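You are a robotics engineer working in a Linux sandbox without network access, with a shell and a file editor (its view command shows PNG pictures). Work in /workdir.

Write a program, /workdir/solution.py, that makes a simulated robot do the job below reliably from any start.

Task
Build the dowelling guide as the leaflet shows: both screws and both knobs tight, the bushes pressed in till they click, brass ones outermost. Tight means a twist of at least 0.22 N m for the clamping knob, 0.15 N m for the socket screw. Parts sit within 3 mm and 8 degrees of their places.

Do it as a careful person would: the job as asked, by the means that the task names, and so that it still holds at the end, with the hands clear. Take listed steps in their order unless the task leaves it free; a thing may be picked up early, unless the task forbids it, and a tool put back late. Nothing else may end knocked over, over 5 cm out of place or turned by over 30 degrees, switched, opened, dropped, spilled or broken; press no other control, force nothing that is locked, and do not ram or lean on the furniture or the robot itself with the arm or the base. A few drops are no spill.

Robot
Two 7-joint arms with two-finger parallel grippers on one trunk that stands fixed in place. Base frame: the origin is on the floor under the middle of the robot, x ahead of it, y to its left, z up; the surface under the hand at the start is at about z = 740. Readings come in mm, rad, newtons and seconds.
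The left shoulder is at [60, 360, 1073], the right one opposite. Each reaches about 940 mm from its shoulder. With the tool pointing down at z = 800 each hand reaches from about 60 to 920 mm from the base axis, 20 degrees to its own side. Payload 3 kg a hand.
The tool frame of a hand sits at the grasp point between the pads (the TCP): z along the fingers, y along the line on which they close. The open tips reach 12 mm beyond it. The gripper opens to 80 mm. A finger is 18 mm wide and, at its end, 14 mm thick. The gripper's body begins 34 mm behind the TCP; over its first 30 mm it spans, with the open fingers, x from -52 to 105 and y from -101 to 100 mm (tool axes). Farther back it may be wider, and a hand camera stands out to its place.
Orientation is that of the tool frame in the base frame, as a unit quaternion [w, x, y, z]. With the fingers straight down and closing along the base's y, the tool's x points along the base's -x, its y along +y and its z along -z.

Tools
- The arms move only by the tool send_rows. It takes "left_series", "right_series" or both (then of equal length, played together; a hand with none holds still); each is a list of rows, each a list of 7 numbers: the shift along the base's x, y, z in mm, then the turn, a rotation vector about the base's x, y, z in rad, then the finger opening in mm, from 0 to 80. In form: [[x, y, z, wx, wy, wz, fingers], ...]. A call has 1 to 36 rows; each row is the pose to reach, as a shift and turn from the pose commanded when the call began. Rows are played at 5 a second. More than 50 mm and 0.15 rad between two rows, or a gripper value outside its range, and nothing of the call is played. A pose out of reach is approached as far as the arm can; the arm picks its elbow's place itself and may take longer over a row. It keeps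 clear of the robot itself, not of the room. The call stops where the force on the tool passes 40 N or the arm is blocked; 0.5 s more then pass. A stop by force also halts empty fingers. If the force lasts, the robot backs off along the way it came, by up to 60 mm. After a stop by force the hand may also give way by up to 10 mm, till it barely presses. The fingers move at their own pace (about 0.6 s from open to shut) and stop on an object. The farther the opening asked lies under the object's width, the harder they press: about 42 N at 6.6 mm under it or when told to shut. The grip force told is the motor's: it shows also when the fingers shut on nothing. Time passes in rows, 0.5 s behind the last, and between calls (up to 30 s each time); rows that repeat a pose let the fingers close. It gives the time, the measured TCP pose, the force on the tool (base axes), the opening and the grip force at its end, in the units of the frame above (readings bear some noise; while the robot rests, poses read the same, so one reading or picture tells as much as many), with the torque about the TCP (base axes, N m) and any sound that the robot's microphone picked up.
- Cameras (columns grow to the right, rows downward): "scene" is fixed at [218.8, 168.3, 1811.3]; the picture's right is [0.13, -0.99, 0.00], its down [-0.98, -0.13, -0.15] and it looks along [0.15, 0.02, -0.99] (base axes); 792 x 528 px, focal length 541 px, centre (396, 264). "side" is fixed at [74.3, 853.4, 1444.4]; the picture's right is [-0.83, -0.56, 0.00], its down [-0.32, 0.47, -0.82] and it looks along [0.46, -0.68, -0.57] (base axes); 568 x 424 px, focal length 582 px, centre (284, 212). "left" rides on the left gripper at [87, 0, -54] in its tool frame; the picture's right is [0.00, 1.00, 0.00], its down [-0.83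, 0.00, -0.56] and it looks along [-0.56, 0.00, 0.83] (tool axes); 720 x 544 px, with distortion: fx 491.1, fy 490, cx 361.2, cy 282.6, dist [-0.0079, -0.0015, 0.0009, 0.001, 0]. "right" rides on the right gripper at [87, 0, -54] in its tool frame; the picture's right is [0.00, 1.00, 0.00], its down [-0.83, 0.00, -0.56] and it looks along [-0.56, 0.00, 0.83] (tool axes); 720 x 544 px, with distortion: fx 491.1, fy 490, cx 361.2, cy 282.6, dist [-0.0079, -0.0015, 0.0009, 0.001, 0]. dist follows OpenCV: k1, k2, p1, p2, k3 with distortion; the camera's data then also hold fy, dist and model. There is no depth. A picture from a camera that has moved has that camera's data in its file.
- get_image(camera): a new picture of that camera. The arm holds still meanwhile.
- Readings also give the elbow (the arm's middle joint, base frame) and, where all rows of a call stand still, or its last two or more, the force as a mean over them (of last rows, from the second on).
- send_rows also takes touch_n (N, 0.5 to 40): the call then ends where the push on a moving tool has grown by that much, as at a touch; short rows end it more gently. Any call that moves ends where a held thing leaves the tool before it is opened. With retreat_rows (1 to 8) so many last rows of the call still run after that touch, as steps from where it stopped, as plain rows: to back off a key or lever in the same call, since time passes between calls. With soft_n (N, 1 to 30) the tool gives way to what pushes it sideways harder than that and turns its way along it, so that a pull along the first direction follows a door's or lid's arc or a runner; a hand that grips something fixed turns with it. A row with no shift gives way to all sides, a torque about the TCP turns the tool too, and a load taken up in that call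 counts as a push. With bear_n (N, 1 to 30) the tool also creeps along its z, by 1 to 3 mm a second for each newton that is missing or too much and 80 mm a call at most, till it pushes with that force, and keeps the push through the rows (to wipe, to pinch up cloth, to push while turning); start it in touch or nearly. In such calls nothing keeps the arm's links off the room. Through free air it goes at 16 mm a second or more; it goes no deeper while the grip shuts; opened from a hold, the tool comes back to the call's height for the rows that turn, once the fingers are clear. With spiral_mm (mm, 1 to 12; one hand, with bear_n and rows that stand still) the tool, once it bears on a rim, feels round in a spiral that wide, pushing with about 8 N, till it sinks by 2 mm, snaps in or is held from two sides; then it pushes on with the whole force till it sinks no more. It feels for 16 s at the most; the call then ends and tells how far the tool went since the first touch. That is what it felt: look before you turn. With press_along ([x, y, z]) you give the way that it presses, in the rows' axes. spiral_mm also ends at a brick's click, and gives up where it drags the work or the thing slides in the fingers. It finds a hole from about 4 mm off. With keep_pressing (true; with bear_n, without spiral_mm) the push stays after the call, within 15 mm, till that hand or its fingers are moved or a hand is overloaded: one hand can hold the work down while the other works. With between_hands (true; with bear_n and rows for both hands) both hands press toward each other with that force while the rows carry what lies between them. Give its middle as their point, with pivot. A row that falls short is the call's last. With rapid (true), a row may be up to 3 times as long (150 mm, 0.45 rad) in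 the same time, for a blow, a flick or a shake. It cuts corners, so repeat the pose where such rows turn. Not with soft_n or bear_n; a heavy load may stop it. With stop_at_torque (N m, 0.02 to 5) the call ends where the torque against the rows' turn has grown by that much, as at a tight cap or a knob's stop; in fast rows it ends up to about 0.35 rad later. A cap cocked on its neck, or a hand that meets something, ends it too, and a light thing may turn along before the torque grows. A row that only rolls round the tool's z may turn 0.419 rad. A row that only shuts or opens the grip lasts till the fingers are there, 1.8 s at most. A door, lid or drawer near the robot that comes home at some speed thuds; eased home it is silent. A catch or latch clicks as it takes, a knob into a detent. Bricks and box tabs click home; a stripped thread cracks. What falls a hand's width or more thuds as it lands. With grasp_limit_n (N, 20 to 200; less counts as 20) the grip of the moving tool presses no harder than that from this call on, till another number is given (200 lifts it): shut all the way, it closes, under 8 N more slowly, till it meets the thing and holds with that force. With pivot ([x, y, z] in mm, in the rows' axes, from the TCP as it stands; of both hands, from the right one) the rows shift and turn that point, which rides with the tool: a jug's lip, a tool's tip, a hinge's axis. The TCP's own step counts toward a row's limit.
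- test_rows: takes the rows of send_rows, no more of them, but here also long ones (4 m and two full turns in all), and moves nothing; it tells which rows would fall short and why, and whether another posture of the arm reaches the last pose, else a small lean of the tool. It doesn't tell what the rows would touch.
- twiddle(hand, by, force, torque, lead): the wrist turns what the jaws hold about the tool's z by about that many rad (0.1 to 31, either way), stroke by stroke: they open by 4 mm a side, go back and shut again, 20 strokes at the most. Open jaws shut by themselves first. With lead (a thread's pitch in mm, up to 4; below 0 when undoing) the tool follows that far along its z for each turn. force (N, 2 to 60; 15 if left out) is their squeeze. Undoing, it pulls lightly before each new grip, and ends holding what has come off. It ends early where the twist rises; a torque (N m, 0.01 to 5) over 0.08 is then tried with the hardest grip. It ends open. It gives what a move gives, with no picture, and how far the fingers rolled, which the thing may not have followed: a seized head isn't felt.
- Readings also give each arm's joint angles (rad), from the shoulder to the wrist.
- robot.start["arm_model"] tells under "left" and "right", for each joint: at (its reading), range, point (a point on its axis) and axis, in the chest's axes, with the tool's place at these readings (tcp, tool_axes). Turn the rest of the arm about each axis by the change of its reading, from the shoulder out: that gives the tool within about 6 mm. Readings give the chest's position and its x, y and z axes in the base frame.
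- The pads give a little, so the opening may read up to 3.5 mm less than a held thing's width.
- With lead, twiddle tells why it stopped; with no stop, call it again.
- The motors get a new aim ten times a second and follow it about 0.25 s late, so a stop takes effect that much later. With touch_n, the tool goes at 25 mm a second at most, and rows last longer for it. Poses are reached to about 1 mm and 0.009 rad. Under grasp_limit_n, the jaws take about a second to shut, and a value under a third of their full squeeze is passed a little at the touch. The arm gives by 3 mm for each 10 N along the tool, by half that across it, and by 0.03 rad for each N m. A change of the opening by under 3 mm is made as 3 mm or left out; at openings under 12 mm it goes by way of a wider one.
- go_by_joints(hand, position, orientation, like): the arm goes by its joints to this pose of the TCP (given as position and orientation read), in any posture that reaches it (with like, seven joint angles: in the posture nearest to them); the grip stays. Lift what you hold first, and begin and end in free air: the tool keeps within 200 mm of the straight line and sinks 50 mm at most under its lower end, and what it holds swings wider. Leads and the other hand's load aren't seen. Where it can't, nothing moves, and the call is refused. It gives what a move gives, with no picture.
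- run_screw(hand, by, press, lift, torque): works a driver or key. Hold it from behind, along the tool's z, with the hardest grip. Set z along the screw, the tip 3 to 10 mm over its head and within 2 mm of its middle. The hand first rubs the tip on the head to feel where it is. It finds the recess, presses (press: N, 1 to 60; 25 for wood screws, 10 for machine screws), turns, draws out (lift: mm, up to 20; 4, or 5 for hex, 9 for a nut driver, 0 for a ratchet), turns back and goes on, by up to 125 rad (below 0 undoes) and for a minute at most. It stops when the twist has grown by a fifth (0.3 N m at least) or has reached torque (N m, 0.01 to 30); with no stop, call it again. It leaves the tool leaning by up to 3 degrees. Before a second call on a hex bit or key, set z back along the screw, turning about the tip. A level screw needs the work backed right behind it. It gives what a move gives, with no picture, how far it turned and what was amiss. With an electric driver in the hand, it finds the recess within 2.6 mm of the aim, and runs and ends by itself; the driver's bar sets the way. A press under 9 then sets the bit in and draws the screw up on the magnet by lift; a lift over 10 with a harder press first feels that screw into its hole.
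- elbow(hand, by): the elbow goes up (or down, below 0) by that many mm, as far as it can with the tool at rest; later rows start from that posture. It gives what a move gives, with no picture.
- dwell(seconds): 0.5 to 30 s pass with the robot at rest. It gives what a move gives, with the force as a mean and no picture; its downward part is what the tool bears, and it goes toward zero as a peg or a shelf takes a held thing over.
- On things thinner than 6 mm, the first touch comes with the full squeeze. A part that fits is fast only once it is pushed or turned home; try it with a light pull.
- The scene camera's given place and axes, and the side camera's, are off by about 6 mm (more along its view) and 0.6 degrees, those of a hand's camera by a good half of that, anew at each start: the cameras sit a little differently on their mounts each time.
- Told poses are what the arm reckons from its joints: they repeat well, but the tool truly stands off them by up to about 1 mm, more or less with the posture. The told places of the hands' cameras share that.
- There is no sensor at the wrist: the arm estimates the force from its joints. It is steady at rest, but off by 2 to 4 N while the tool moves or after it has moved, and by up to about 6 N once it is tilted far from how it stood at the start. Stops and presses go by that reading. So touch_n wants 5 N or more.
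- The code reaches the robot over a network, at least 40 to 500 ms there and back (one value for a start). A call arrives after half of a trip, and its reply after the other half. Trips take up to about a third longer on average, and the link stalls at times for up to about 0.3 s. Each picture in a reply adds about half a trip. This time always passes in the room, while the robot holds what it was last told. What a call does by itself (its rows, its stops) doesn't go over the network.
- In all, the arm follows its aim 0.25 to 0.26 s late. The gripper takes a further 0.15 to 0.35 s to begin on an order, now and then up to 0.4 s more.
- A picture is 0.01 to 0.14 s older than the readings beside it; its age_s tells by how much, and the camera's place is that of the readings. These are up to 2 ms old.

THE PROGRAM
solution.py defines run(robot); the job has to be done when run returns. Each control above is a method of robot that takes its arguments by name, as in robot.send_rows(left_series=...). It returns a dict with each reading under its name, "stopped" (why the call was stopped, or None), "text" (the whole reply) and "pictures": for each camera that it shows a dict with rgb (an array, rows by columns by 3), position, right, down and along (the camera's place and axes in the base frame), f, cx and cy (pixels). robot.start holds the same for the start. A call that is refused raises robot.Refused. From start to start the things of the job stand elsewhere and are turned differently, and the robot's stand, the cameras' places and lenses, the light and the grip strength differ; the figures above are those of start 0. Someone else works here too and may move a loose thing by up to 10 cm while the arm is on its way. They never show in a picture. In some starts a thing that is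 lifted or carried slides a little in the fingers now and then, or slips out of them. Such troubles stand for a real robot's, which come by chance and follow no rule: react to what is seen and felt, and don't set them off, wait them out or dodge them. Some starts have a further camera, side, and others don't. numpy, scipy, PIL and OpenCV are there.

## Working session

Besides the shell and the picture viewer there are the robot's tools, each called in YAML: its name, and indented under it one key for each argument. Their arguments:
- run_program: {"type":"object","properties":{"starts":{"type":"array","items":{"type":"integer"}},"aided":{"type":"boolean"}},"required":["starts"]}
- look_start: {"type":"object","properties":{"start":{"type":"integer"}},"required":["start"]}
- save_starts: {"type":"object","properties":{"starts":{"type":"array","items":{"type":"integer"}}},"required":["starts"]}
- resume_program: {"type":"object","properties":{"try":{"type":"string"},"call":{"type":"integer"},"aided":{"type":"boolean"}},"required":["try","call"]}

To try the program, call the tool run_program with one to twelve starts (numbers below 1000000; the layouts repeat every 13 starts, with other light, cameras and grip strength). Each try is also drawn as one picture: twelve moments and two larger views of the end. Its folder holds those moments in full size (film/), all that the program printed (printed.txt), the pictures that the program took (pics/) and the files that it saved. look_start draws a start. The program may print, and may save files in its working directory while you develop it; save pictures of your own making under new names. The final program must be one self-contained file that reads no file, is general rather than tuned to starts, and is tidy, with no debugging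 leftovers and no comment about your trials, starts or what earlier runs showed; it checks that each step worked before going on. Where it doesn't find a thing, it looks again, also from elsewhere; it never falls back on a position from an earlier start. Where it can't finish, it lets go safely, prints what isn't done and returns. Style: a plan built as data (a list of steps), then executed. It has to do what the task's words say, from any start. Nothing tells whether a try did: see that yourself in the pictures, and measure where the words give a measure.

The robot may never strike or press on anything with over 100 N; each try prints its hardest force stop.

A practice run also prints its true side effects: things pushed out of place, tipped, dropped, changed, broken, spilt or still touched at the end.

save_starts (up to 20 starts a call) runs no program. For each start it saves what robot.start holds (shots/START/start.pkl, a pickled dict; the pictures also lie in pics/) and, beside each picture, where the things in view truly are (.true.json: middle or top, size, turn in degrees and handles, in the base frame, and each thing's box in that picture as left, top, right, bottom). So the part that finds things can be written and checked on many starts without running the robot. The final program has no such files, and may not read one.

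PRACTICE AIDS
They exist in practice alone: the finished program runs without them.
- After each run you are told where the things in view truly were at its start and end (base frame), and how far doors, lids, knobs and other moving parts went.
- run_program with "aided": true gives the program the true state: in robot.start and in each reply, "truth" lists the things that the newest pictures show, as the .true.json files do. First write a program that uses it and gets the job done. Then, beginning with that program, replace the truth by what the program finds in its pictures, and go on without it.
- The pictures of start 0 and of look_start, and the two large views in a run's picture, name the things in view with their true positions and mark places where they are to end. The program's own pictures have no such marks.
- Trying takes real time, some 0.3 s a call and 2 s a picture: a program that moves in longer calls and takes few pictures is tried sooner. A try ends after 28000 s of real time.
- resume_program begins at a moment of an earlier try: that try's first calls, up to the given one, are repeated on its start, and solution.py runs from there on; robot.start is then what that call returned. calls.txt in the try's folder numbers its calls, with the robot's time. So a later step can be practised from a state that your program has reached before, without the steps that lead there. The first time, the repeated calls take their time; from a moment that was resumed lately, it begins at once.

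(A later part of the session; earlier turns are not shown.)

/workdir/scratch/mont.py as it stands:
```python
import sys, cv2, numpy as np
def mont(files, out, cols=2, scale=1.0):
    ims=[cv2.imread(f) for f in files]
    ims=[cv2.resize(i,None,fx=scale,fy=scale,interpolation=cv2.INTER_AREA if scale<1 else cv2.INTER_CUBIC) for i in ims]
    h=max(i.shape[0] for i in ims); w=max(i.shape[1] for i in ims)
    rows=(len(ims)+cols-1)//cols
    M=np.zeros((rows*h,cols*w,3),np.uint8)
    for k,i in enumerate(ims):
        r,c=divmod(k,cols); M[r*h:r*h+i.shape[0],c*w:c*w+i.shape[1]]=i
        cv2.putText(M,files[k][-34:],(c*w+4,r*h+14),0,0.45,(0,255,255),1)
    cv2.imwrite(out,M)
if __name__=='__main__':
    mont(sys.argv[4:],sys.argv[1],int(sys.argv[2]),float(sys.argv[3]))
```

View /workdir/scratch/m1.png

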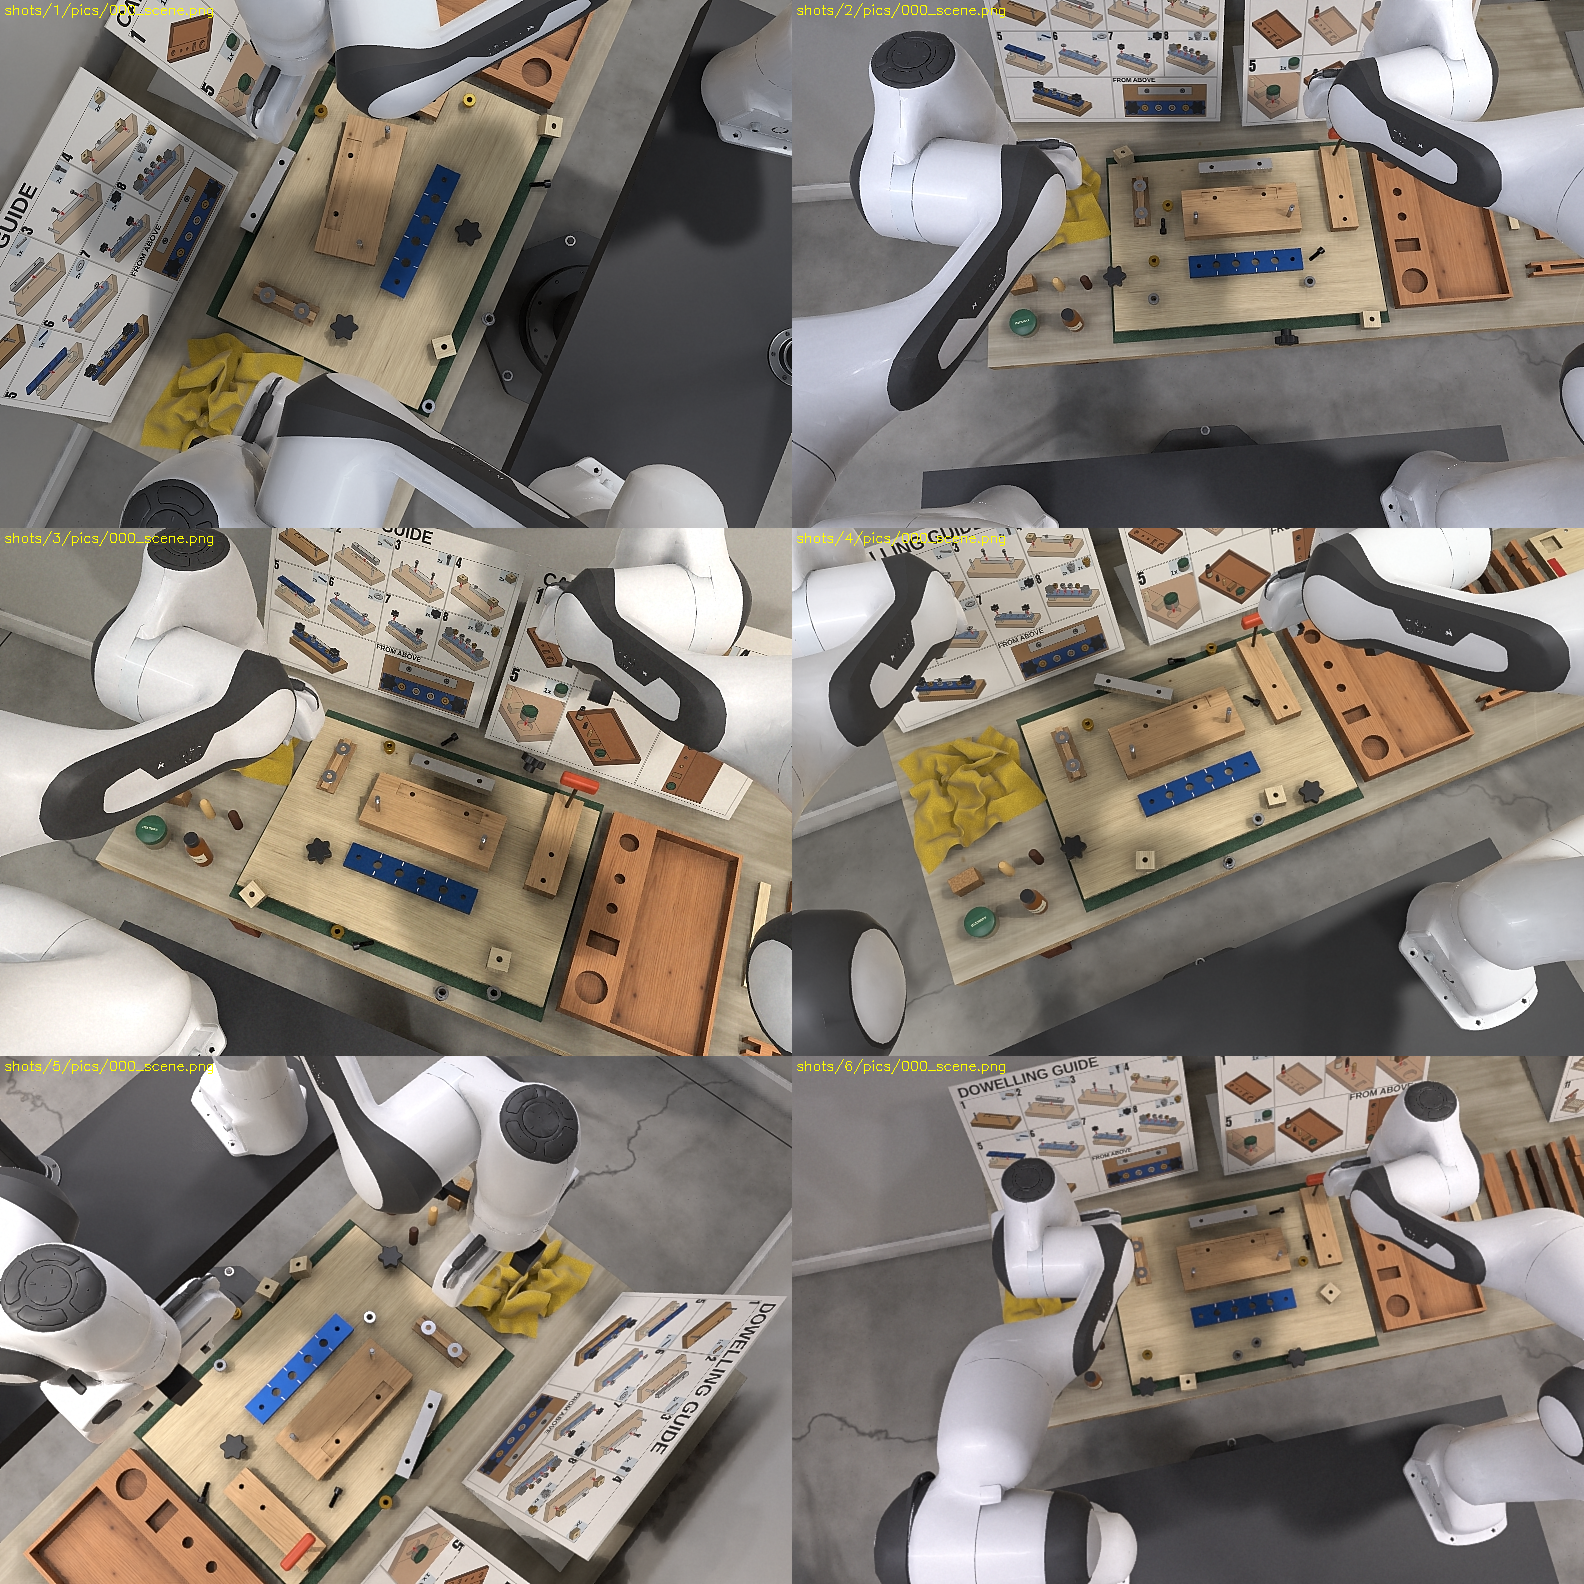

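View /workdir/scratch/m2.png

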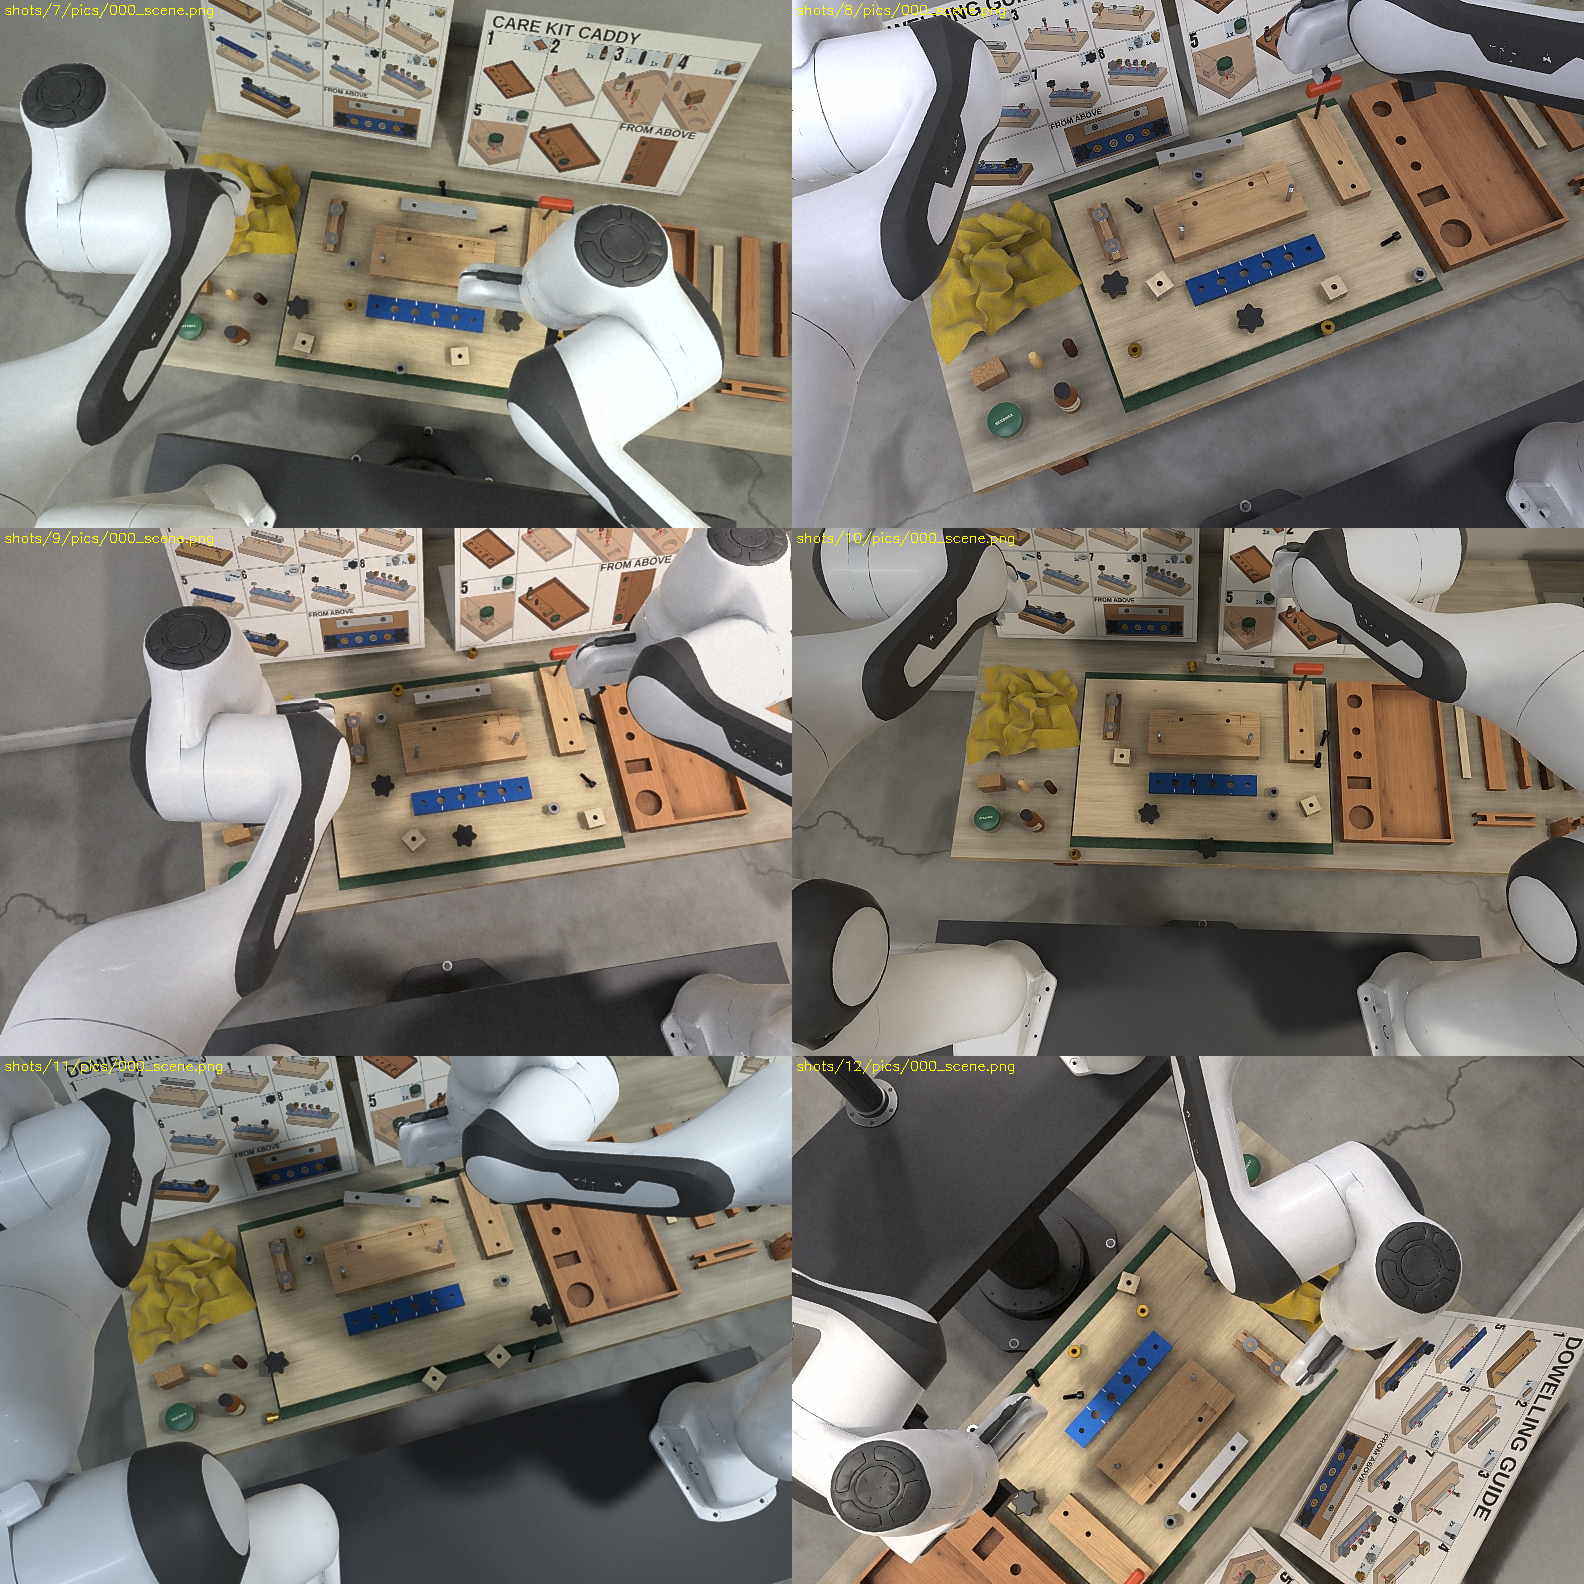

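```bash
cd /workdir; python3 - <<'E'
import json,glob,pickle
for s in range(13):
    f=f'shots/{s}/pics/000_scene.true.json'
    try: d=json.load(open(f))
    except Exception as e: print(s,'none'); continue
    p=pickle.load(open(f'shots/{s}/start.pkl','rb'))
    print('== start',s, p['left_position'],p['right_position'], list(p['pictures']), p['chest position'])
    for t in sorted(d['things'],key=lambda t:t['name']):
        print('  %-22s'%t['name'],[int(x) for x in t['centre']],'yaw',int(t['yaw']),'tilt',t['tilt'],[int(x) for x in t['foot_top_z']])
E
```

```text
== start 0 [513.6, 428.0, 1074.0] [485.0, -11.5, 1066.9] ['scene', 'right', 'left', 'side'] [-0.1, 0.1, 1072.9]
  aluminium stop bar     [576, 126, 761] yaw -86 tilt 0 [752, 770]
  blue guide plate       [382, 115, 757] yaw -90 tilt 0 [752, 762]
  brass bush             [265, 75, 753] yaw -3 tilt 0 [743, 762]
  brass bush             [324, -6, 762] yaw -56 tilt 0 [752, 771]
  clamping knob          [423, 313, 765] yaw 9 tilt 0 [752, 778]
  clamping knob          [286, 197, 765] yaw -164 tilt 0 [752, 778]
  dowelling guide base   [481, 115, 788] yaw -90 tilt 0 [752, 824]
  socket screw           [627, 123, 746] yaw 168 tilt 89 [740, 753]
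  socket screw           [332, -100, 757] yaw -105 tilt 82 [747, 767]
  spacer block           [345, 270, 763] yaw -128 tilt 0 [752, 774]
  spacer block           [620, -22, 754] yaw 90 tilt 0 [743, 765]
  steel bush             [263, -12, 753] yaw 12 tilt 0 [743, 762]
  steel bush             [530, 249, 762] yaw 71 tilt 0 [752, 771]
  t-handle hex key       [582, -75, 810] yaw -90 tilt 0 [754, 866]
  wide washer            [492, 300, 767] yaw -90 tilt 0 [766, 768]
  wide washer            [548, 300, 767] yaw -90 tilt 0 [766, 768]
== start 1 [479.5, 415.7, 1069.3] [623.5, -6.9, 1010.0] ['scene', 'right', 'left', 'side'] [0.0, -0.3, 1072.9]
  aluminium stop bar     [670, 105, 752] yaw -92 tilt 0 [743, 761]
  blue guide plate       [432, 65, 757] yaw -90 tilt 0 [752, 762]
  brass bush             [448, -149, 762] yaw -112 tilt 0 [752, 771]
  brass bush             [647, -38, 762] yaw -90 tilt 0 [752, 771]
  clamping knob          [474, 245, 765] yaw -98 tilt 0 [752, 778]
  clamping knob          [366, 40, 765] yaw -173 tilt 0 [752, 778]
  dowelling guide base   [539, 47, 788] yaw -79 tilt 0 [752, 824]
  socket screw           [295, -80, 746] yaw -61 tilt 90 [737, 756]
  socket screw           [522, -92, 757] yaw -108 tilt 82 [747, 767]
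  spacer block           [329, 210, 763] yaw 40 tilt 0 [752, 774]
  spacer block           [319, -166, 761] yaw 107 tilt 26 [742, 779]
  steel bush             [313, 298, 753] yaw -65 tilt 0 [743, 762]
  steel bush             [283, 143, 750] yaw 68 tilt 180 [740, 759]
  t-handle hex key       [632, -125, 810] yaw -90 tilt 0 [754, 866]
  wide washer            [542, 250, 767] yaw -90 tilt 0 [766, 768]
  wide washer            [598, 250, 767] yaw -90 tilt 0 [766, 768]
== start 2 [493.3, 250.3, 1097.6] [620.5, -257.5, 1008.3] ['scene', 'right', 'left', 'side'] [-0.0, 0.1, 1073.1]
  aluminium stop bar     [675, -85, 761] yaw -90 tilt 0 [752, 770]
  blue guide plate       [482, -85, 757] yaw -90 tilt 0 [752, 762]
  brass bush             [496, 82, 762] yaw 37 tilt 0 [752, 771]
  brass bush             [603, 50, 762] yaw -112 tilt 0 [752, 771]
  clamping knob          [471, 154, 765] yaw -150 tilt 0 [752, 778]
  clamping knob          [340, -142, 759] yaw -93 tilt 90 [731, 786]
  dowelling guide base   [581, -85, 788] yaw -90 tilt 0 [752, 824]
  socket screw           [489, -217, 757] yaw -173 tilt 82 [747, 767]
  socket screw           [567, 62, 757] yaw 61 tilt 82 [747, 767]
  spacer block           [717, 129, 758] yaw -151 tilt 23 [740, 776]
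  spacer block           [359, -296, 754] yaw 177 tilt 0 [743, 765]
  steel bush             [425, 87, 762] yaw -16 tilt 0 [752, 771]
  steel bush             [435, -195, 762] yaw 89 tilt 0 [752, 771]
  t-handle hex key       [682, -275, 810] yaw -90 tilt 0 [754, 866]
  wide washer            [592, 100, 767] yaw -90 tilt 0 [766, 768]
  wide washer            [648, 100, 767] yaw -90 tilt 0 [766, 768]
== start 3 [400.6, 343.1, 1039.0] [663.7, -44.0, 1018.6] ['scene', 'right', 'left', 'side'] [0.1, 0.1, 1073.1]
  aluminium stop bar     [575, 115, 761] yaw -90 tilt 0 [752, 770]
  blue guide plate       [382, 115, 757] yaw -90 tilt 0 [752, 762]
  brass bush             [581, 230, 762] yaw -57 tilt 0 [752, 771]
  brass bush             [263, 184, 753] yaw -29 tilt 0 [743, 762]
  clamping knob          [365, 260, 765] yaw 93 tilt 0 [752, 778]
  clamping knob          [646, -1, 755] yaw -103 tilt 52 [732, 778]
  dowelling guide base   [481, 115, 788] yaw -90 tilt 0 [752, 824]
  socket screw           [643, 145, 745] yaw 52 tilt 82 [735, 755]
  socket screw           [262, 143, 748] yaw -55 tilt 82 [740, 757]
  spacer block           [269, 324, 761] yaw 65 tilt 25 [742, 779]
  spacer block           [310, -50, 763] yaw -85 tilt 0 [752, 774]
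  steel bush             [265, -58, 753] yaw 126 tilt 0 [743, 762]
  steel bush             [239, 10, 750] yaw 15 tilt 180 [740, 759]
  t-handle hex key       [582, -75, 810] yaw -90 tilt 0 [754, 866]
  wide washer            [492, 300, 767] yaw -90 tilt 0 [766, 768]
  wide washer            [548, 300, 767] yaw -90 tilt 0 [766, 768]
== start 4 [649.3, 251.9, 1031.5] [477.2, -282.1, 1064.8] ['scene', 'right', 'left', 'side'] [0.1, 0.1, 1073.1]
  aluminium stop bar     [641, -48, 761] yaw 54 tilt 0 [752, 770]
  blue guide plate       [432, -85, 757] yaw -90 tilt 0 [752, 762]
  brass bush             [604, 51, 762] yaw -111 tilt 0 [752, 771]
  brass bush             [665, -208, 753] yaw -107 tilt 0 [743, 762]
  clamping knob          [405, 146, 765] yaw 76 tilt 0 [752, 778]
  clamping knob          [342, -247, 765] yaw -117 tilt 0 [752, 778]
  dowelling guide base   [531, -85, 788] yaw -90 tilt 0 [752, 824]
  socket screw           [672, -143, 748] yaw -99 tilt 82 [740, 757]
  socket screw           [542, -231, 757] yaw -30 tilt 82 [747, 767]
  spacer block           [341, 48, 763] yaw 158 tilt 0 [752, 774]
  spacer block           [359, -190, 763] yaw -10 tilt 0 [752, 774]
  steel bush             [290, -77, 750] yaw -14 tilt 180 [740, 759]
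  steel bush             [334, -147, 762] yaw -95 tilt 0 [752, 771]
  t-handle hex key       [632, -275, 810] yaw -90 tilt 0 [754, 866]
  wide washer            [542, 100, 767] yaw -90 tilt 0 [766, 768]
  wide washer            [598, 100, 767] yaw -90 tilt 0 [766, 768]
== start 5 [581.0, 305.4, 1029.5] [406.5, -60.6, 1051.0] ['scene', 'right', 'left', 'side'] [-0.1, -0.1, 1073.0]
  aluminium stop bar     [643, 112, 761] yaw -71 tilt 0 [752, 770]
  blue guide plate       [432, 65, 757] yaw -90 tilt 0 [752, 762]
  brass bush             [284, 61, 750] yaw -109 tilt 180 [740, 760]
  brass bush             [673, 2, 753] yaw -97 tilt 0 [743, 762]
  clamping knob          [415, 299, 765] yaw 45 tilt 0 [752, 778]
  clamping knob          [447, -92, 765] yaw 100 tilt 0 [752, 778]
  dowelling guide base   [531, 65, 788] yaw -90 tilt 0 [752, 824]
  socket screw           [460, -170, 757] yaw -179 tilt 82 [747, 767]
  socket screw           [611, -44, 757] yaw -11 tilt 82 [747, 767]
  spacer block           [313, 188, 758] yaw 134 tilt 23 [740, 777]
  spacer block           [299, 126, 753] yaw 14 tilt 8 [740, 767]
  steel bush             [338, -18, 762] yaw 13 tilt 0 [752, 771]
  steel bush             [460, 199, 762] yaw 98 tilt 0 [752, 771]
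  washer rest            [570, 250, 759] yaw 0 tilt 0 [752, 766]
  wide washer            [542, 250, 767] yaw -90 tilt 0 [766, 768]
  wide washer            [598, 250, 767] yaw -90 tilt 0 [766, 768]
== start 6 [526.7, 266.8, 1014.9] [537.8, -274.3, 1001.5] ['scene', 'right', 'left', 'side'] [0.3, -0.1, 1072.9]
  aluminium stop bar     [625, -35, 761] yaw -90 tilt 0 [752, 770]
  blue guide plate       [432, -35, 757] yaw -90 tilt 0 [752, 762]
  brass bush             [375, 170, 762] yaw 78 tilt 0 [752, 771]
  brass bush             [500, -172, 762] yaw -55 tilt 0 [752, 771]
  clamping knob          [315, 183, 756] yaw 82 tilt 0 [743, 769]
  clamping knob          [312, -114, 756] yaw -88 tilt 0 [743, 769]
  dowelling guide base   [531, -35, 788] yaw -90 tilt 0 [752, 824]
  socket screw           [540, -191, 757] yaw 179 tilt 82 [749, 766]
  socket screw           [618, -146, 757] yaw 92 tilt 82 [749, 766]
  spacer block           [308, 103, 754] yaw -94 tilt 0 [743, 765]
  spacer block           [425, -209, 763] yaw 33 tilt 0 [752, 774]
  steel bush             [339, -2, 762] yaw 79 tilt 0 [752, 771]
  steel bush             [356, -43, 762] yaw -90 tilt 0 [752, 771]
  t-handle hex key       [632, -225, 810] yaw -90 tilt 0 [754, 866]
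  wide washer            [542, 150, 767] yaw -90 tilt 0 [766, 768]
  wide washer            [598, 150, 767] yaw -90 tilt 0 [766, 768]
== start 7 [476.6, 404.7, 1083.4] [406.2, -58.8, 1099.6] ['scene', 'right', 'left', 'side'] [0.2, 0.0, 1072.8]
  aluminium stop bar     [625, 65, 761] yaw -90 tilt 0 [752, 770]
  blue guide plate       [432, 65, 757] yaw -90 tilt 0 [752, 762]
  brass bush             [419, -170, 762] yaw 133 tilt 0 [752, 771]
  brass bush             [427, 198, 762] yaw -94 tilt 0 [752, 771]
  clamping knob          [409, 287, 765] yaw -46 tilt 0 [752, 778]
  clamping knob          [438, -84, 765] yaw 44 tilt 0 [752, 778]
  dowelling guide base   [531, 65, 788] yaw -90 tilt 0 [752, 824]
  pale filler stick      [416, 407, 765] yaw 90 tilt 0 [740, 790]
  socket screw           [604, -47, 757] yaw 45 tilt 82 [747, 767]
  socket screw           [671, 62, 746] yaw -77 tilt 89 [738, 754]
  spacer block           [350, 266, 763] yaw 83 tilt 0 [752, 774]
  spacer block           [365, -3, 763] yaw 12 tilt 0 [752, 774]
  steel bush             [501, 205, 762] yaw -67 tilt 0 [752, 771]
  steel bush             [330, 95, 762] yaw 5 tilt 0 [752, 771]
  wide washer            [542, 250, 767] yaw -90 tilt 0 [766, 768]
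  wide washer            [598, 250, 767] yaw -90 tilt 0 [766, 768]
== start 8 [611.1, 277.4, 1095.1] [552.9, -214.1, 1095.9] ['scene', 'right', 'left', 'side'] [0.1, 0.1, 1073.0]
  aluminium stop bar     [700, -84, 761] yaw -96 tilt 0 [752, 770]
  blue guide plate       [482, -85, 757] yaw -90 tilt 0 [752, 762]
  brass bush             [428, 123, 762] yaw -27 tilt 0 [752, 771]
  brass bush             [361, -145, 753] yaw -83 tilt 0 [743, 762]
  clamping knob          [530, 117, 765] yaw -89 tilt 0 [752, 778]
  clamping knob          [411, -45, 765] yaw -76 tilt 0 [752, 778]
  dowelling guide base   [581, -85, 788] yaw -90 tilt 0 [752, 824]
  socket screw           [651, 47, 757] yaw 24 tilt 82 [749, 766]
  socket screw           [452, -293, 757] yaw 98 tilt 82 [749, 766]
  spacer block           [507, 56, 763] yaw 14 tilt 0 [752, 774]
  spacer block           [410, -176, 763] yaw -175 tilt 0 [752, 774]
  steel bush             [655, -63, 762] yaw -103 tilt 0 [752, 771]
  steel bush             [384, -302, 762] yaw 133 tilt 0 [752, 771]
  t-handle hex key       [682, -275, 810] yaw -90 tilt 0 [754, 866]
  wide washer            [592, 100, 767] yaw -90 tilt 0 [766, 768]
  wide washer            [648, 100, 767] yaw -90 tilt 0 [766, 768]
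== start 9 [486.2, 271.7, 1075.8] [525.2, -223.5, 1057.3] ['scene', 'right', 'left', 'side'] [-0.1, -0.0, 1073.0]
  aluminium stop bar     [675, -35, 761] yaw -90 tilt 0 [752, 770]
  blue guide plate       [482, -35, 757] yaw -90 tilt 0 [752, 762]
  brass bush             [697, 63, 762] yaw -21 tilt 0 [752, 771]
  brass bush             [763, -91, 750] yaw 158 tilt 180 [740, 759]
  clamping knob          [519, 116, 765] yaw -163 tilt 0 [752, 778]
  clamping knob          [411, -8, 765] yaw -41 tilt 0 [752, 778]
  dowelling guide base   [581, -35, 788] yaw -90 tilt 0 [752, 824]
  socket screw           [594, -271, 757] yaw -124 tilt 79 [747, 766]
  socket screw           [481, -243, 757] yaw 33 tilt 82 [749, 766]
  spacer block           [418, 78, 763] yaw 122 tilt 0 [752, 774]
  spacer block           [409, -234, 763] yaw -174 tilt 0 [752, 774]
  steel bush             [647, 101, 762] yaw 150 tilt 0 [752, 771]
  steel bush             [436, -169, 762] yaw -126 tilt 0 [752, 771]
  t-handle hex key       [682, -225, 810] yaw -90 tilt 0 [754, 866]
  wide washer            [592, 150, 767] yaw -90 tilt 0 [766, 768]
  wide washer            [648, 150, 767] yaw -90 tilt 0 [766, 768]
10 none
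== start 11 [536.8, 433.0, 1064.1] [482.1, -57.4, 1044.9] ['scene', 'right', 'left', 'side'] [-0.0, 0.3, 1073.2]
  aluminium stop bar     [590, 47, 761] yaw 70 tilt 0 [752, 770]
  blue guide plate       [382, 65, 757] yaw -90 tilt 0 [752, 762]
  brass bush             [569, 207, 762] yaw 21 tilt 0 [752, 771]
  brass bush             [262, 327, 749] yaw 7 tilt 73 [733, 764]
  clamping knob          [346, 297, 765] yaw 134 tilt 0 [752, 778]
  clamping knob          [305, -157, 765] yaw -31 tilt 0 [752, 778]
  dowelling guide base   [481, 65, 788] yaw -90 tilt 0 [752, 824]
  socket screw           [565, -55, 757] yaw -51 tilt 82 [747, 767]
  socket screw           [250, -125, 747] yaw 147 tilt 75 [737, 758]
  spacer block           [252, 50, 754] yaw -141 tilt 8 [740, 768]
  spacer block           [261, -65, 758] yaw -62 tilt 23 [740, 776]
  steel bush             [513, 202, 762] yaw 28 tilt 0 [752, 771]
  steel bush             [383, -115, 762] yaw -98 tilt 0 [752, 771]
  t-handle hex key       [582, -125, 810] yaw -90 tilt 0 [754, 866]
  wide washer            [492, 250, 767] yaw -90 tilt 0 [766, 768]
  wide washer            [548, 250, 767] yaw -90 tilt 0 [766, 768]
== start 12 [662.1, 145.6, 1018.0] [458.9, -252.9, 1000.2] ['scene', 'right', 'left', 'side'] [-0.1, 0.3, 1073.0]
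  aluminium stop bar     [675, -85, 761] yaw -90 tilt 0 [752, 770]
  blue guide plate       [482, -85, 757] yaw -90 tilt 0 [752, 762]
  brass bush             [392, -88, 762] yaw 0 tilt 0 [752, 771]
  brass bush             [430, 30, 762] yaw -21 tilt 0 [752, 771]
  clamping knob          [475, 157, 765] yaw -124 tilt 0 [752, 778]
  clamping knob          [492, -303, 765] yaw -86 tilt 0 [752, 778]
  dowelling guide base   [581, -85, 788] yaw -90 tilt 0 [752, 824]
  socket screw           [370, -161, 753] yaw 165 tilt 108 [742, 764]
  socket screw           [436, -141, 757] yaw -131 tilt 82 [749, 766]
  spacer block           [384, 49, 763] yaw 113 tilt 0 [752, 774]
  spacer block           [408, -279, 763] yaw -110 tilt 0 [752, 774]
  steel bush             [674, -183, 762] yaw -124 tilt 0 [752, 771]
  steel bush             [356, -281, 753] yaw -103 tilt 0 [743, 763]
  washer rest            [620, 100, 759] yaw 0 tilt 0 [752, 766]
  wide washer            [592, 100, 767] yaw -90 tilt 0 [766, 768]
  wide washer            [648, 100, 767] yaw -90 tilt 0 [766, 768]
```

```bash
cd /workdir; cat > solution.py <<'E'
import numpy as np, time
from scipy.spatial.transform import Rotation as Rot

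def q2R(q): return Rot.from_quat([q[1],q[2],q[3],q[0]]).as_matrix()
DOWN=np.diag([-1.,1,-1])
def Rz(a): return Rot.from_rotvec([0,0,a]).as_matrix()
def Ry(a): return Rot.from_rotvec([0,a,0]).as_matrix()
def run(robot):
    st=dict(robot.start)
    def go(h,p,R,g=80):
        p0=np.array(st[h+'_position']); R0=q2R(st[h+'_orientation'])
        d=np.array(p)-p0; w=Rot.from_matrix(R@R0.T).as_rotvec()
        n=int(max(1,np.ceil(np.linalg.norm(d)/35),np.ceil(np.linalg.norm(w)/0.13)))
        rows=[list(d*k/n)+list(w*k/n)+[g] for k in range(1,n+1)]
        t=time.time()
        r=robot.send_rows(**{h+'_series':rows}); st.update(r)
        print(r['text'], list(r.keys()), list(r['pictures']), time.time()-t)
    def pic(c):
        t=time.time()
        r=robot.get_image(camera=c); print(r['text'], list(r.keys()), time.time()-t)
    go('right',[450,-350,1066],DOWN)
    go('left',[620,260,1020],Ry(-0.35)@DOWN)
    pic('left')
    go('left',[690,320,1000],Ry(-0.35)@DOWN)
    pic('left')
    go('left',[690,170,1000],Ry(-0.35)@DOWN)
    pic('left')
    go('left',[660,320,900],Ry(-0.35)@DOWN)
    pic('left')
    go('left',[660,170,900],Ry(-0.35)@DOWN)
    pic('left')
    go('left',[480,115,920],DOWN)
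    pic('left')
    go('left',[400,115,920],DOWN)
    pic('left')
    go('left',[400,480,1050],DOWN)
    pic('scene')
E
```

```text
(no output)
```

run_program:
  starts: [0]
  aided: true

```text
start 0: the program ran to its end; ended at 19 s after 17 calls; force stops 0; side effects: none; picture: runs/003_start0/film.png
truly, at the start (base frame, mm): dowelling guide base middle [481.0, 115.0, 788.0], turned -90.0 degrees; aluminium stop bar middle [576.0, 126.0, 761.0], turned -86.0 degrees; blue guide plate middle [382.0, 115.0, 757.0], turned -90.0 degrees; spacer block middle [345.0, 270.0, 763.0], turned -128.0 degrees; wide washer middle [492.0, 300.0, 767.0], turned -90.0 degrees; spacer block middle [620.0, -22.0, 754.0], turned 90.0 degrees; wide washer middle [548.0, 300.0, 767.0], turned -90.0 degrees; clamping knob middle [423.0, 313.0, 765.0], turned 9.0 degrees; socket screw middle [627.0, 123.0, 746.0], turned 168.0 degrees; clamping knob middle [286.0, 197.0, 765.0], turned -164.0 degrees; socket screw middle [332.0, -100.0, 757.0], turned -105.0 degrees; brass bush middle [265.0, 75.0, 753.0], turned -3.0 degrees; steel bush middle [263.0, -12.0, 753.0], turned 12.0 degrees; steel bush middle [530.0, 249.0, 762.0], turned 71.0 degrees; brass bush middle [324.0, -6.0, 762.0], turned -56.0 degrees; t-handle hex key middle [582.0, -75.0, 810.0], turned -90.0 degrees
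truly, at the end (base frame, mm): dowelling guide base middle [481.0, 115.0, 788.0], turned -90.0 degrees; aluminium stop bar middle [576.0, 126.0, 761.0], turned -86.0 degrees; blue guide plate middle [382.0, 115.0, 757.0], turned -90.0 degrees; spacer block middle [345.0, 270.0, 763.0], turned -128.0 degrees; wide washer middle [492.0, 300.0, 767.0], turned -90.0 degrees; spacer block middle [620.0, -22.0, 754.0], turned 90.0 degrees; wide washer middle [548.0, 300.0, 767.0], turned -90.0 degrees; clamping knob middle [423.0, 313.0, 765.0], turned 9.0 degrees; socket screw middle [627.0, 123.0, 746.0], turned 168.0 degrees; clamping knob middle [286.0, 197.0, 765.0], turned -164.0 degrees; socket screw middle [332.0, -100.0, 757.0], turned -105.0 degrees; brass bush middle [265.0, 75.0, 753.0], turned -3.0 degrees; steel bush middle [263.0, -12.0, 753.0], turned 12.0 degrees; steel bush middle [530.0, 249.0, 762.0], turned 71.0 degrees; brass bush middle [324.0, -6.0, 762.0], turned -56.0 degrees; pale filler stick middle [366.0, 457.0, 765.0], turned 90.0 degrees
_force: [1.2, -0.5, -0.5]
left_torque: [0.07, 0.11, -0.02]
left_grip_width: 80.0
left_finger_force: 0.0
left_joint angles: [0.318, -0.126, 0.312, 2.66, 0.077, 0.595, 0.569]
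left_elbow: [88.1, 324.0, 1396.0]
right_position: [450.0, -350.0, 1065.6]
right_orientation: [-0.001, 0.0, 1.0, 0.0]
right_force: [0.5, -0.6, 0.4]
right_torque: [0.22, 0.07, -0.09]
right_grip_width: 80.0
right_finger_force: 0.1
right_joint angles: [0.314, -0.497, -0.271, 2.566, -0.147, 1.063, 0.147]
right_elbow: [-10.1, -406.0, 1388.9]
left joints allow a turn about the tool's z of: [4.189, -1.571]
chest position: [0.1, 0.1, 1072.9]
chest axes: [[1.0, 0.0, -0.0002], [0.0, 1.0, 0.0], [0.0002, 0.0, 1.0]] ['stopped', 'text', 't', 'left_position', 'left_orientation', 'left_force', 'left_torque', 'left_grip_width', 'left_finger_force', 'left_joint angles', 'left_elbow', 'right_position', 'right_orientation', 'right_force', 'right_torque', 'right_grip_width', 'right_finger_force', 'right_joint angles', 'right_elbow', "left joints allow a turn about the tool's z of", 'chest position', 'chest axes', 'truth', 'pictures'] [] 0.7997751235961914
taken ['stopped', 'text', 'taken', 'truth', 'pictures'] 0.6980643272399902
t: 18.9
left_position: [399.8, 480.0, 1050.4]
left_orientation: [0.0, 0.0, 1.0, 0.001]
left_force: [-0.7, 0.1, -2.3]
left_torque: [-0.06, -0.1, -0.09]
left_grip_width: 80.0
left_finger_force: 0.0
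left_joint angles: [-0.11, -0.578, -0.22, 2.674, -0.141, 1.038, -0.223]
left_elbow: [-46.0, 366.0, 1382.0]
right_position: [449.9, -350.1, 1065.7]
right_orientation: [0.0, 0.0, 1.0, 0.0]
right_force: [0.7, -1.3, 0.6]
right_torque: [0.19, 0.06, -0.09]
right_grip_width: 80.0
right_finger_force: 0.0
right_joint angles: [0.314, -0.497, -0.271, 2.566, -0.147, 1.061, 0.147]
right_elbow: [-10.1, -406.0, 1388.9]
left joints allow a turn about the tool's z of: [4.189, -3.316]
chest position: [-0.0, -0.0, 1072.9]
chest axes: [[1.0, 0.0001, -0.0001], [-0.0001, 1.0, 0.0001], [0.0001, -0.0001, 1.0]] ['stopped', 'text', 't', 'left_position', 'left_orientation', 'left_force', 'left_torque', 'left_grip_width', 'left_finger_force', 'left_joint angles', 'left_elbow', 'right_position', 'right_orientation', 'right_force', 'right_torque', 'right_grip_width', 'right_finger_force', 'right_joint angles', 'right_elbow', "left joints allow a turn about the tool's z of", 'chest position', 'chest axes', 'truth', 'pictures'] [] 1.8832383155822754
taken ['stopped', 'text', 'taken', 'truth', 'pictures'] 0.829505205154419
```

```bash
cd /workdir; ls -R runs/003_start0; cat runs/003_start0/calls.txt | cut -c1-200; ls runs/003_start0/pics/*.png
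```

```text
runs/003_start0:
calls.txt
film
film.png
pics
printed.txt
solution.py

runs/003_start0/film:
00_0s.png
01_0s.png
02_6s.png
03_6s.png
04_12s.png
05_12s.png
06_19s.png
07_19s.png
08_19s.png
09_19s.png
10_19s.png
11_19s.png

runs/003_start0/pics:
000_left.json
000_left.png
000_right.json
000_right.png
000_scene.json
000_scene.png
000_side.json
000_side.png
003_left.json
003_left.png
006_left.json
006_left.png
008_left.json
008_left.png
010_left.json
010_left.png
013_left.json
013_left.png
015_left.json
015_left.png
017_left.json
017_left.png
020_scene.json
020_scene.png
1 2.6 s send_rows
2 4.7 s send_rows
3 4.8 s get_image
4 6.2 s send_rows
5 6.3 s get_image
6 8.1 s send_rows
7 8.3 s get_image
8 10.2 s send_rows
9 10.4 s get_image
10 12.1 s send_rows
11 12.2 s get_image
12 14.2 s send_rows
13 14.4 s get_image
14 15.7 s send_rows
15 15.8 s get_image
16 18.9 s send_rows
17 19.0 s get_image
runs/003_start0/pics/000_left.png
runs/003_start0/pics/000_right.png
runs/003_start0/pics/000_scene.png
runs/003_start0/pics/000_side.png
runs/003_start0/pics/003_left.png
runs/003_start0/pics/006_left.png
runs/003_start0/pics/008_left.png
runs/003_start0/pics/010_left.png
runs/003_start0/pics/013_left.png
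runs/003_start0/pics/015_left.png
runs/003_start0/pics/017_left.png
runs/003_start0/pics/020_scene.png
```

```bash
cd /workdir; python3 - <<'E'
import cv2,numpy as np
P='runs/003_start0/pics/'
ims=[cv2.rotate(cv2.imread(P+f'{k}_left.png'),cv2.ROTATE_180) for k in ('006','008','010','013')]
cv2.imwrite('scratch/m1.png',np.vstack([np.hstack(ims[:2]),np.hstack(ims[2:])]))
E
```

```text
(no output)
```

View /workdir/scratch/m1.png

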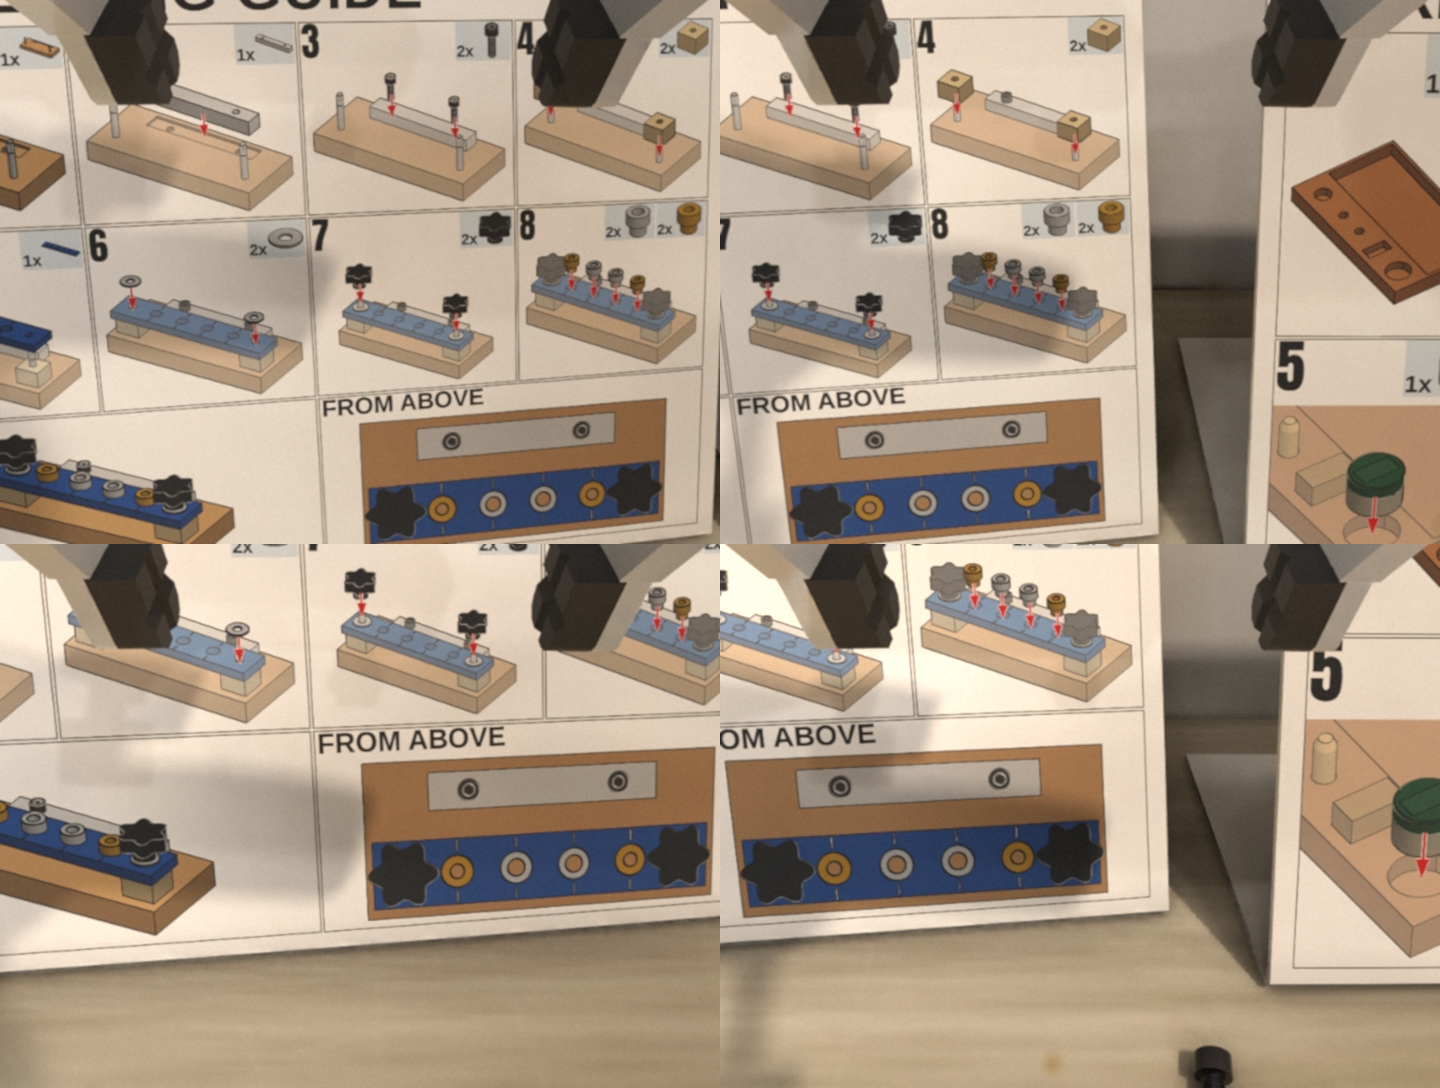

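```bash
cd /workdir; python3 scratch/mont.py scratch/m1.png 2 1 runs/003_start0/pics/{015_left,017_left}.png; cat runs/003_start0/pics/015_left.json; grep -n "stopped\|short\|reach" runs/003_start0/printed.txt | cut -c1-100 | head; head -22 runs/003_start0/printed.txt | cut -c1-200
```

```text
{"position": [393.2, 115.6, 973.5], "right": [0.0036, 1.0, -0.0056], "down": [0.8273, 0.0001, 0.5618], "along": [0.5619, -0.0067, -0.8272], "f": 491.1, "cx": 361.2, "cy": 282.6, "fy": 490.0, "dist": [-0.0079, -0.0015, 0.0009, 0.001, 0], "model": "radial", "age_s": 0.041}20:chest axes: [[1.0, -0.0001, -0.0001], [0.0001, 1.0, -0.0001], [0.0001, 0.0001, 1.0]] ['stopped', 
40:chest axes: [[1.0, -0.0001, 0.0001], [0.0001, 1.0, -0.0001], [-0.0001, 0.0001, 1.0]] ['stopped', 
41:taken ['stopped', 'text', 'taken', 'truth', 'pictures'] 0.7618298530578613
61:chest axes: [[1.0, 0.0, 0.0002], [0.0, 1.0, 0.0001], [-0.0002, -0.0001, 1.0]] ['stopped', 'text',
62:taken ['stopped', 'text', 'taken', 'truth', 'pictures'] 0.7375552654266357
82:chest axes: [[1.0, -0.0001, 0.0], [0.0001, 1.0, 0.0001], [0.0, -0.0001, 1.0]] ['stopped', 'text',
83:taken ['stopped', 'text', 'taken', 'truth', 'pictures'] 0.6428039073944092
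103:chest axes: [[1.0, 0.0001, -0.0001], [-0.0001, 1.0, 0.0], [0.0001, 0.0, 1.0]] ['stopped', 'text'
104:taken ['stopped', 'text', 'taken', 'truth', 'pictures'] 0.6619300842285156
124:chest axes: [[1.0, 0.0, 0.0], [0.0, 1.0, -0.0002], [0.0, 0.0002, 1.0]] ['stopped', 'text', 't', 
t: 2.6
left_position: [513.8, 428.0, 1073.9]
left_orientation: [0.0, 0.0, 1.0, 0.0]
left_force: [0.8, 0.4, -1.6]
left_torque: [-0.18, 0.15, -0.07]
left_grip_width: 80.0
left_finger_force: 0.0
left_joint angles: [-0.171, -0.267, 0.021, 2.356, 0.007, 1.052, -0.154]
left_elbow: [56.0, 358.1, 1400.0]
right_position: [449.6, -350.0, 1065.5]
right_orientation: [0.0, -0.001, 1.0, 0.002]
right_force: [-0.3, -1.6, 1.1]
right_torque: [0.23, -0.06, -0.17]
right_grip_width: 80.0
right_finger_force: 0.0
right_joint angles: [0.316, -0.499, -0.272, 2.567, -0.145, 1.061, 0.145]
right_elbow: [-11.0, -406.2, 1388.8]
right joints allow a turn about the tool's z of: [2.094, -4.538]
chest position: [-0.0, 0.2, 1072.9]
chest axes: [[1.0, -0.0001, -0.0001], [0.0001, 1.0, -0.0001], [0.0001, 0.0001, 1.0]] ['stopped', 'text', 't', 'left_position', 'left_orientation', 'left_force', 'left_torque', 'left_grip_width', 'left
t: 4.7
left_position: [619.5, 260.1, 1019.9]
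```

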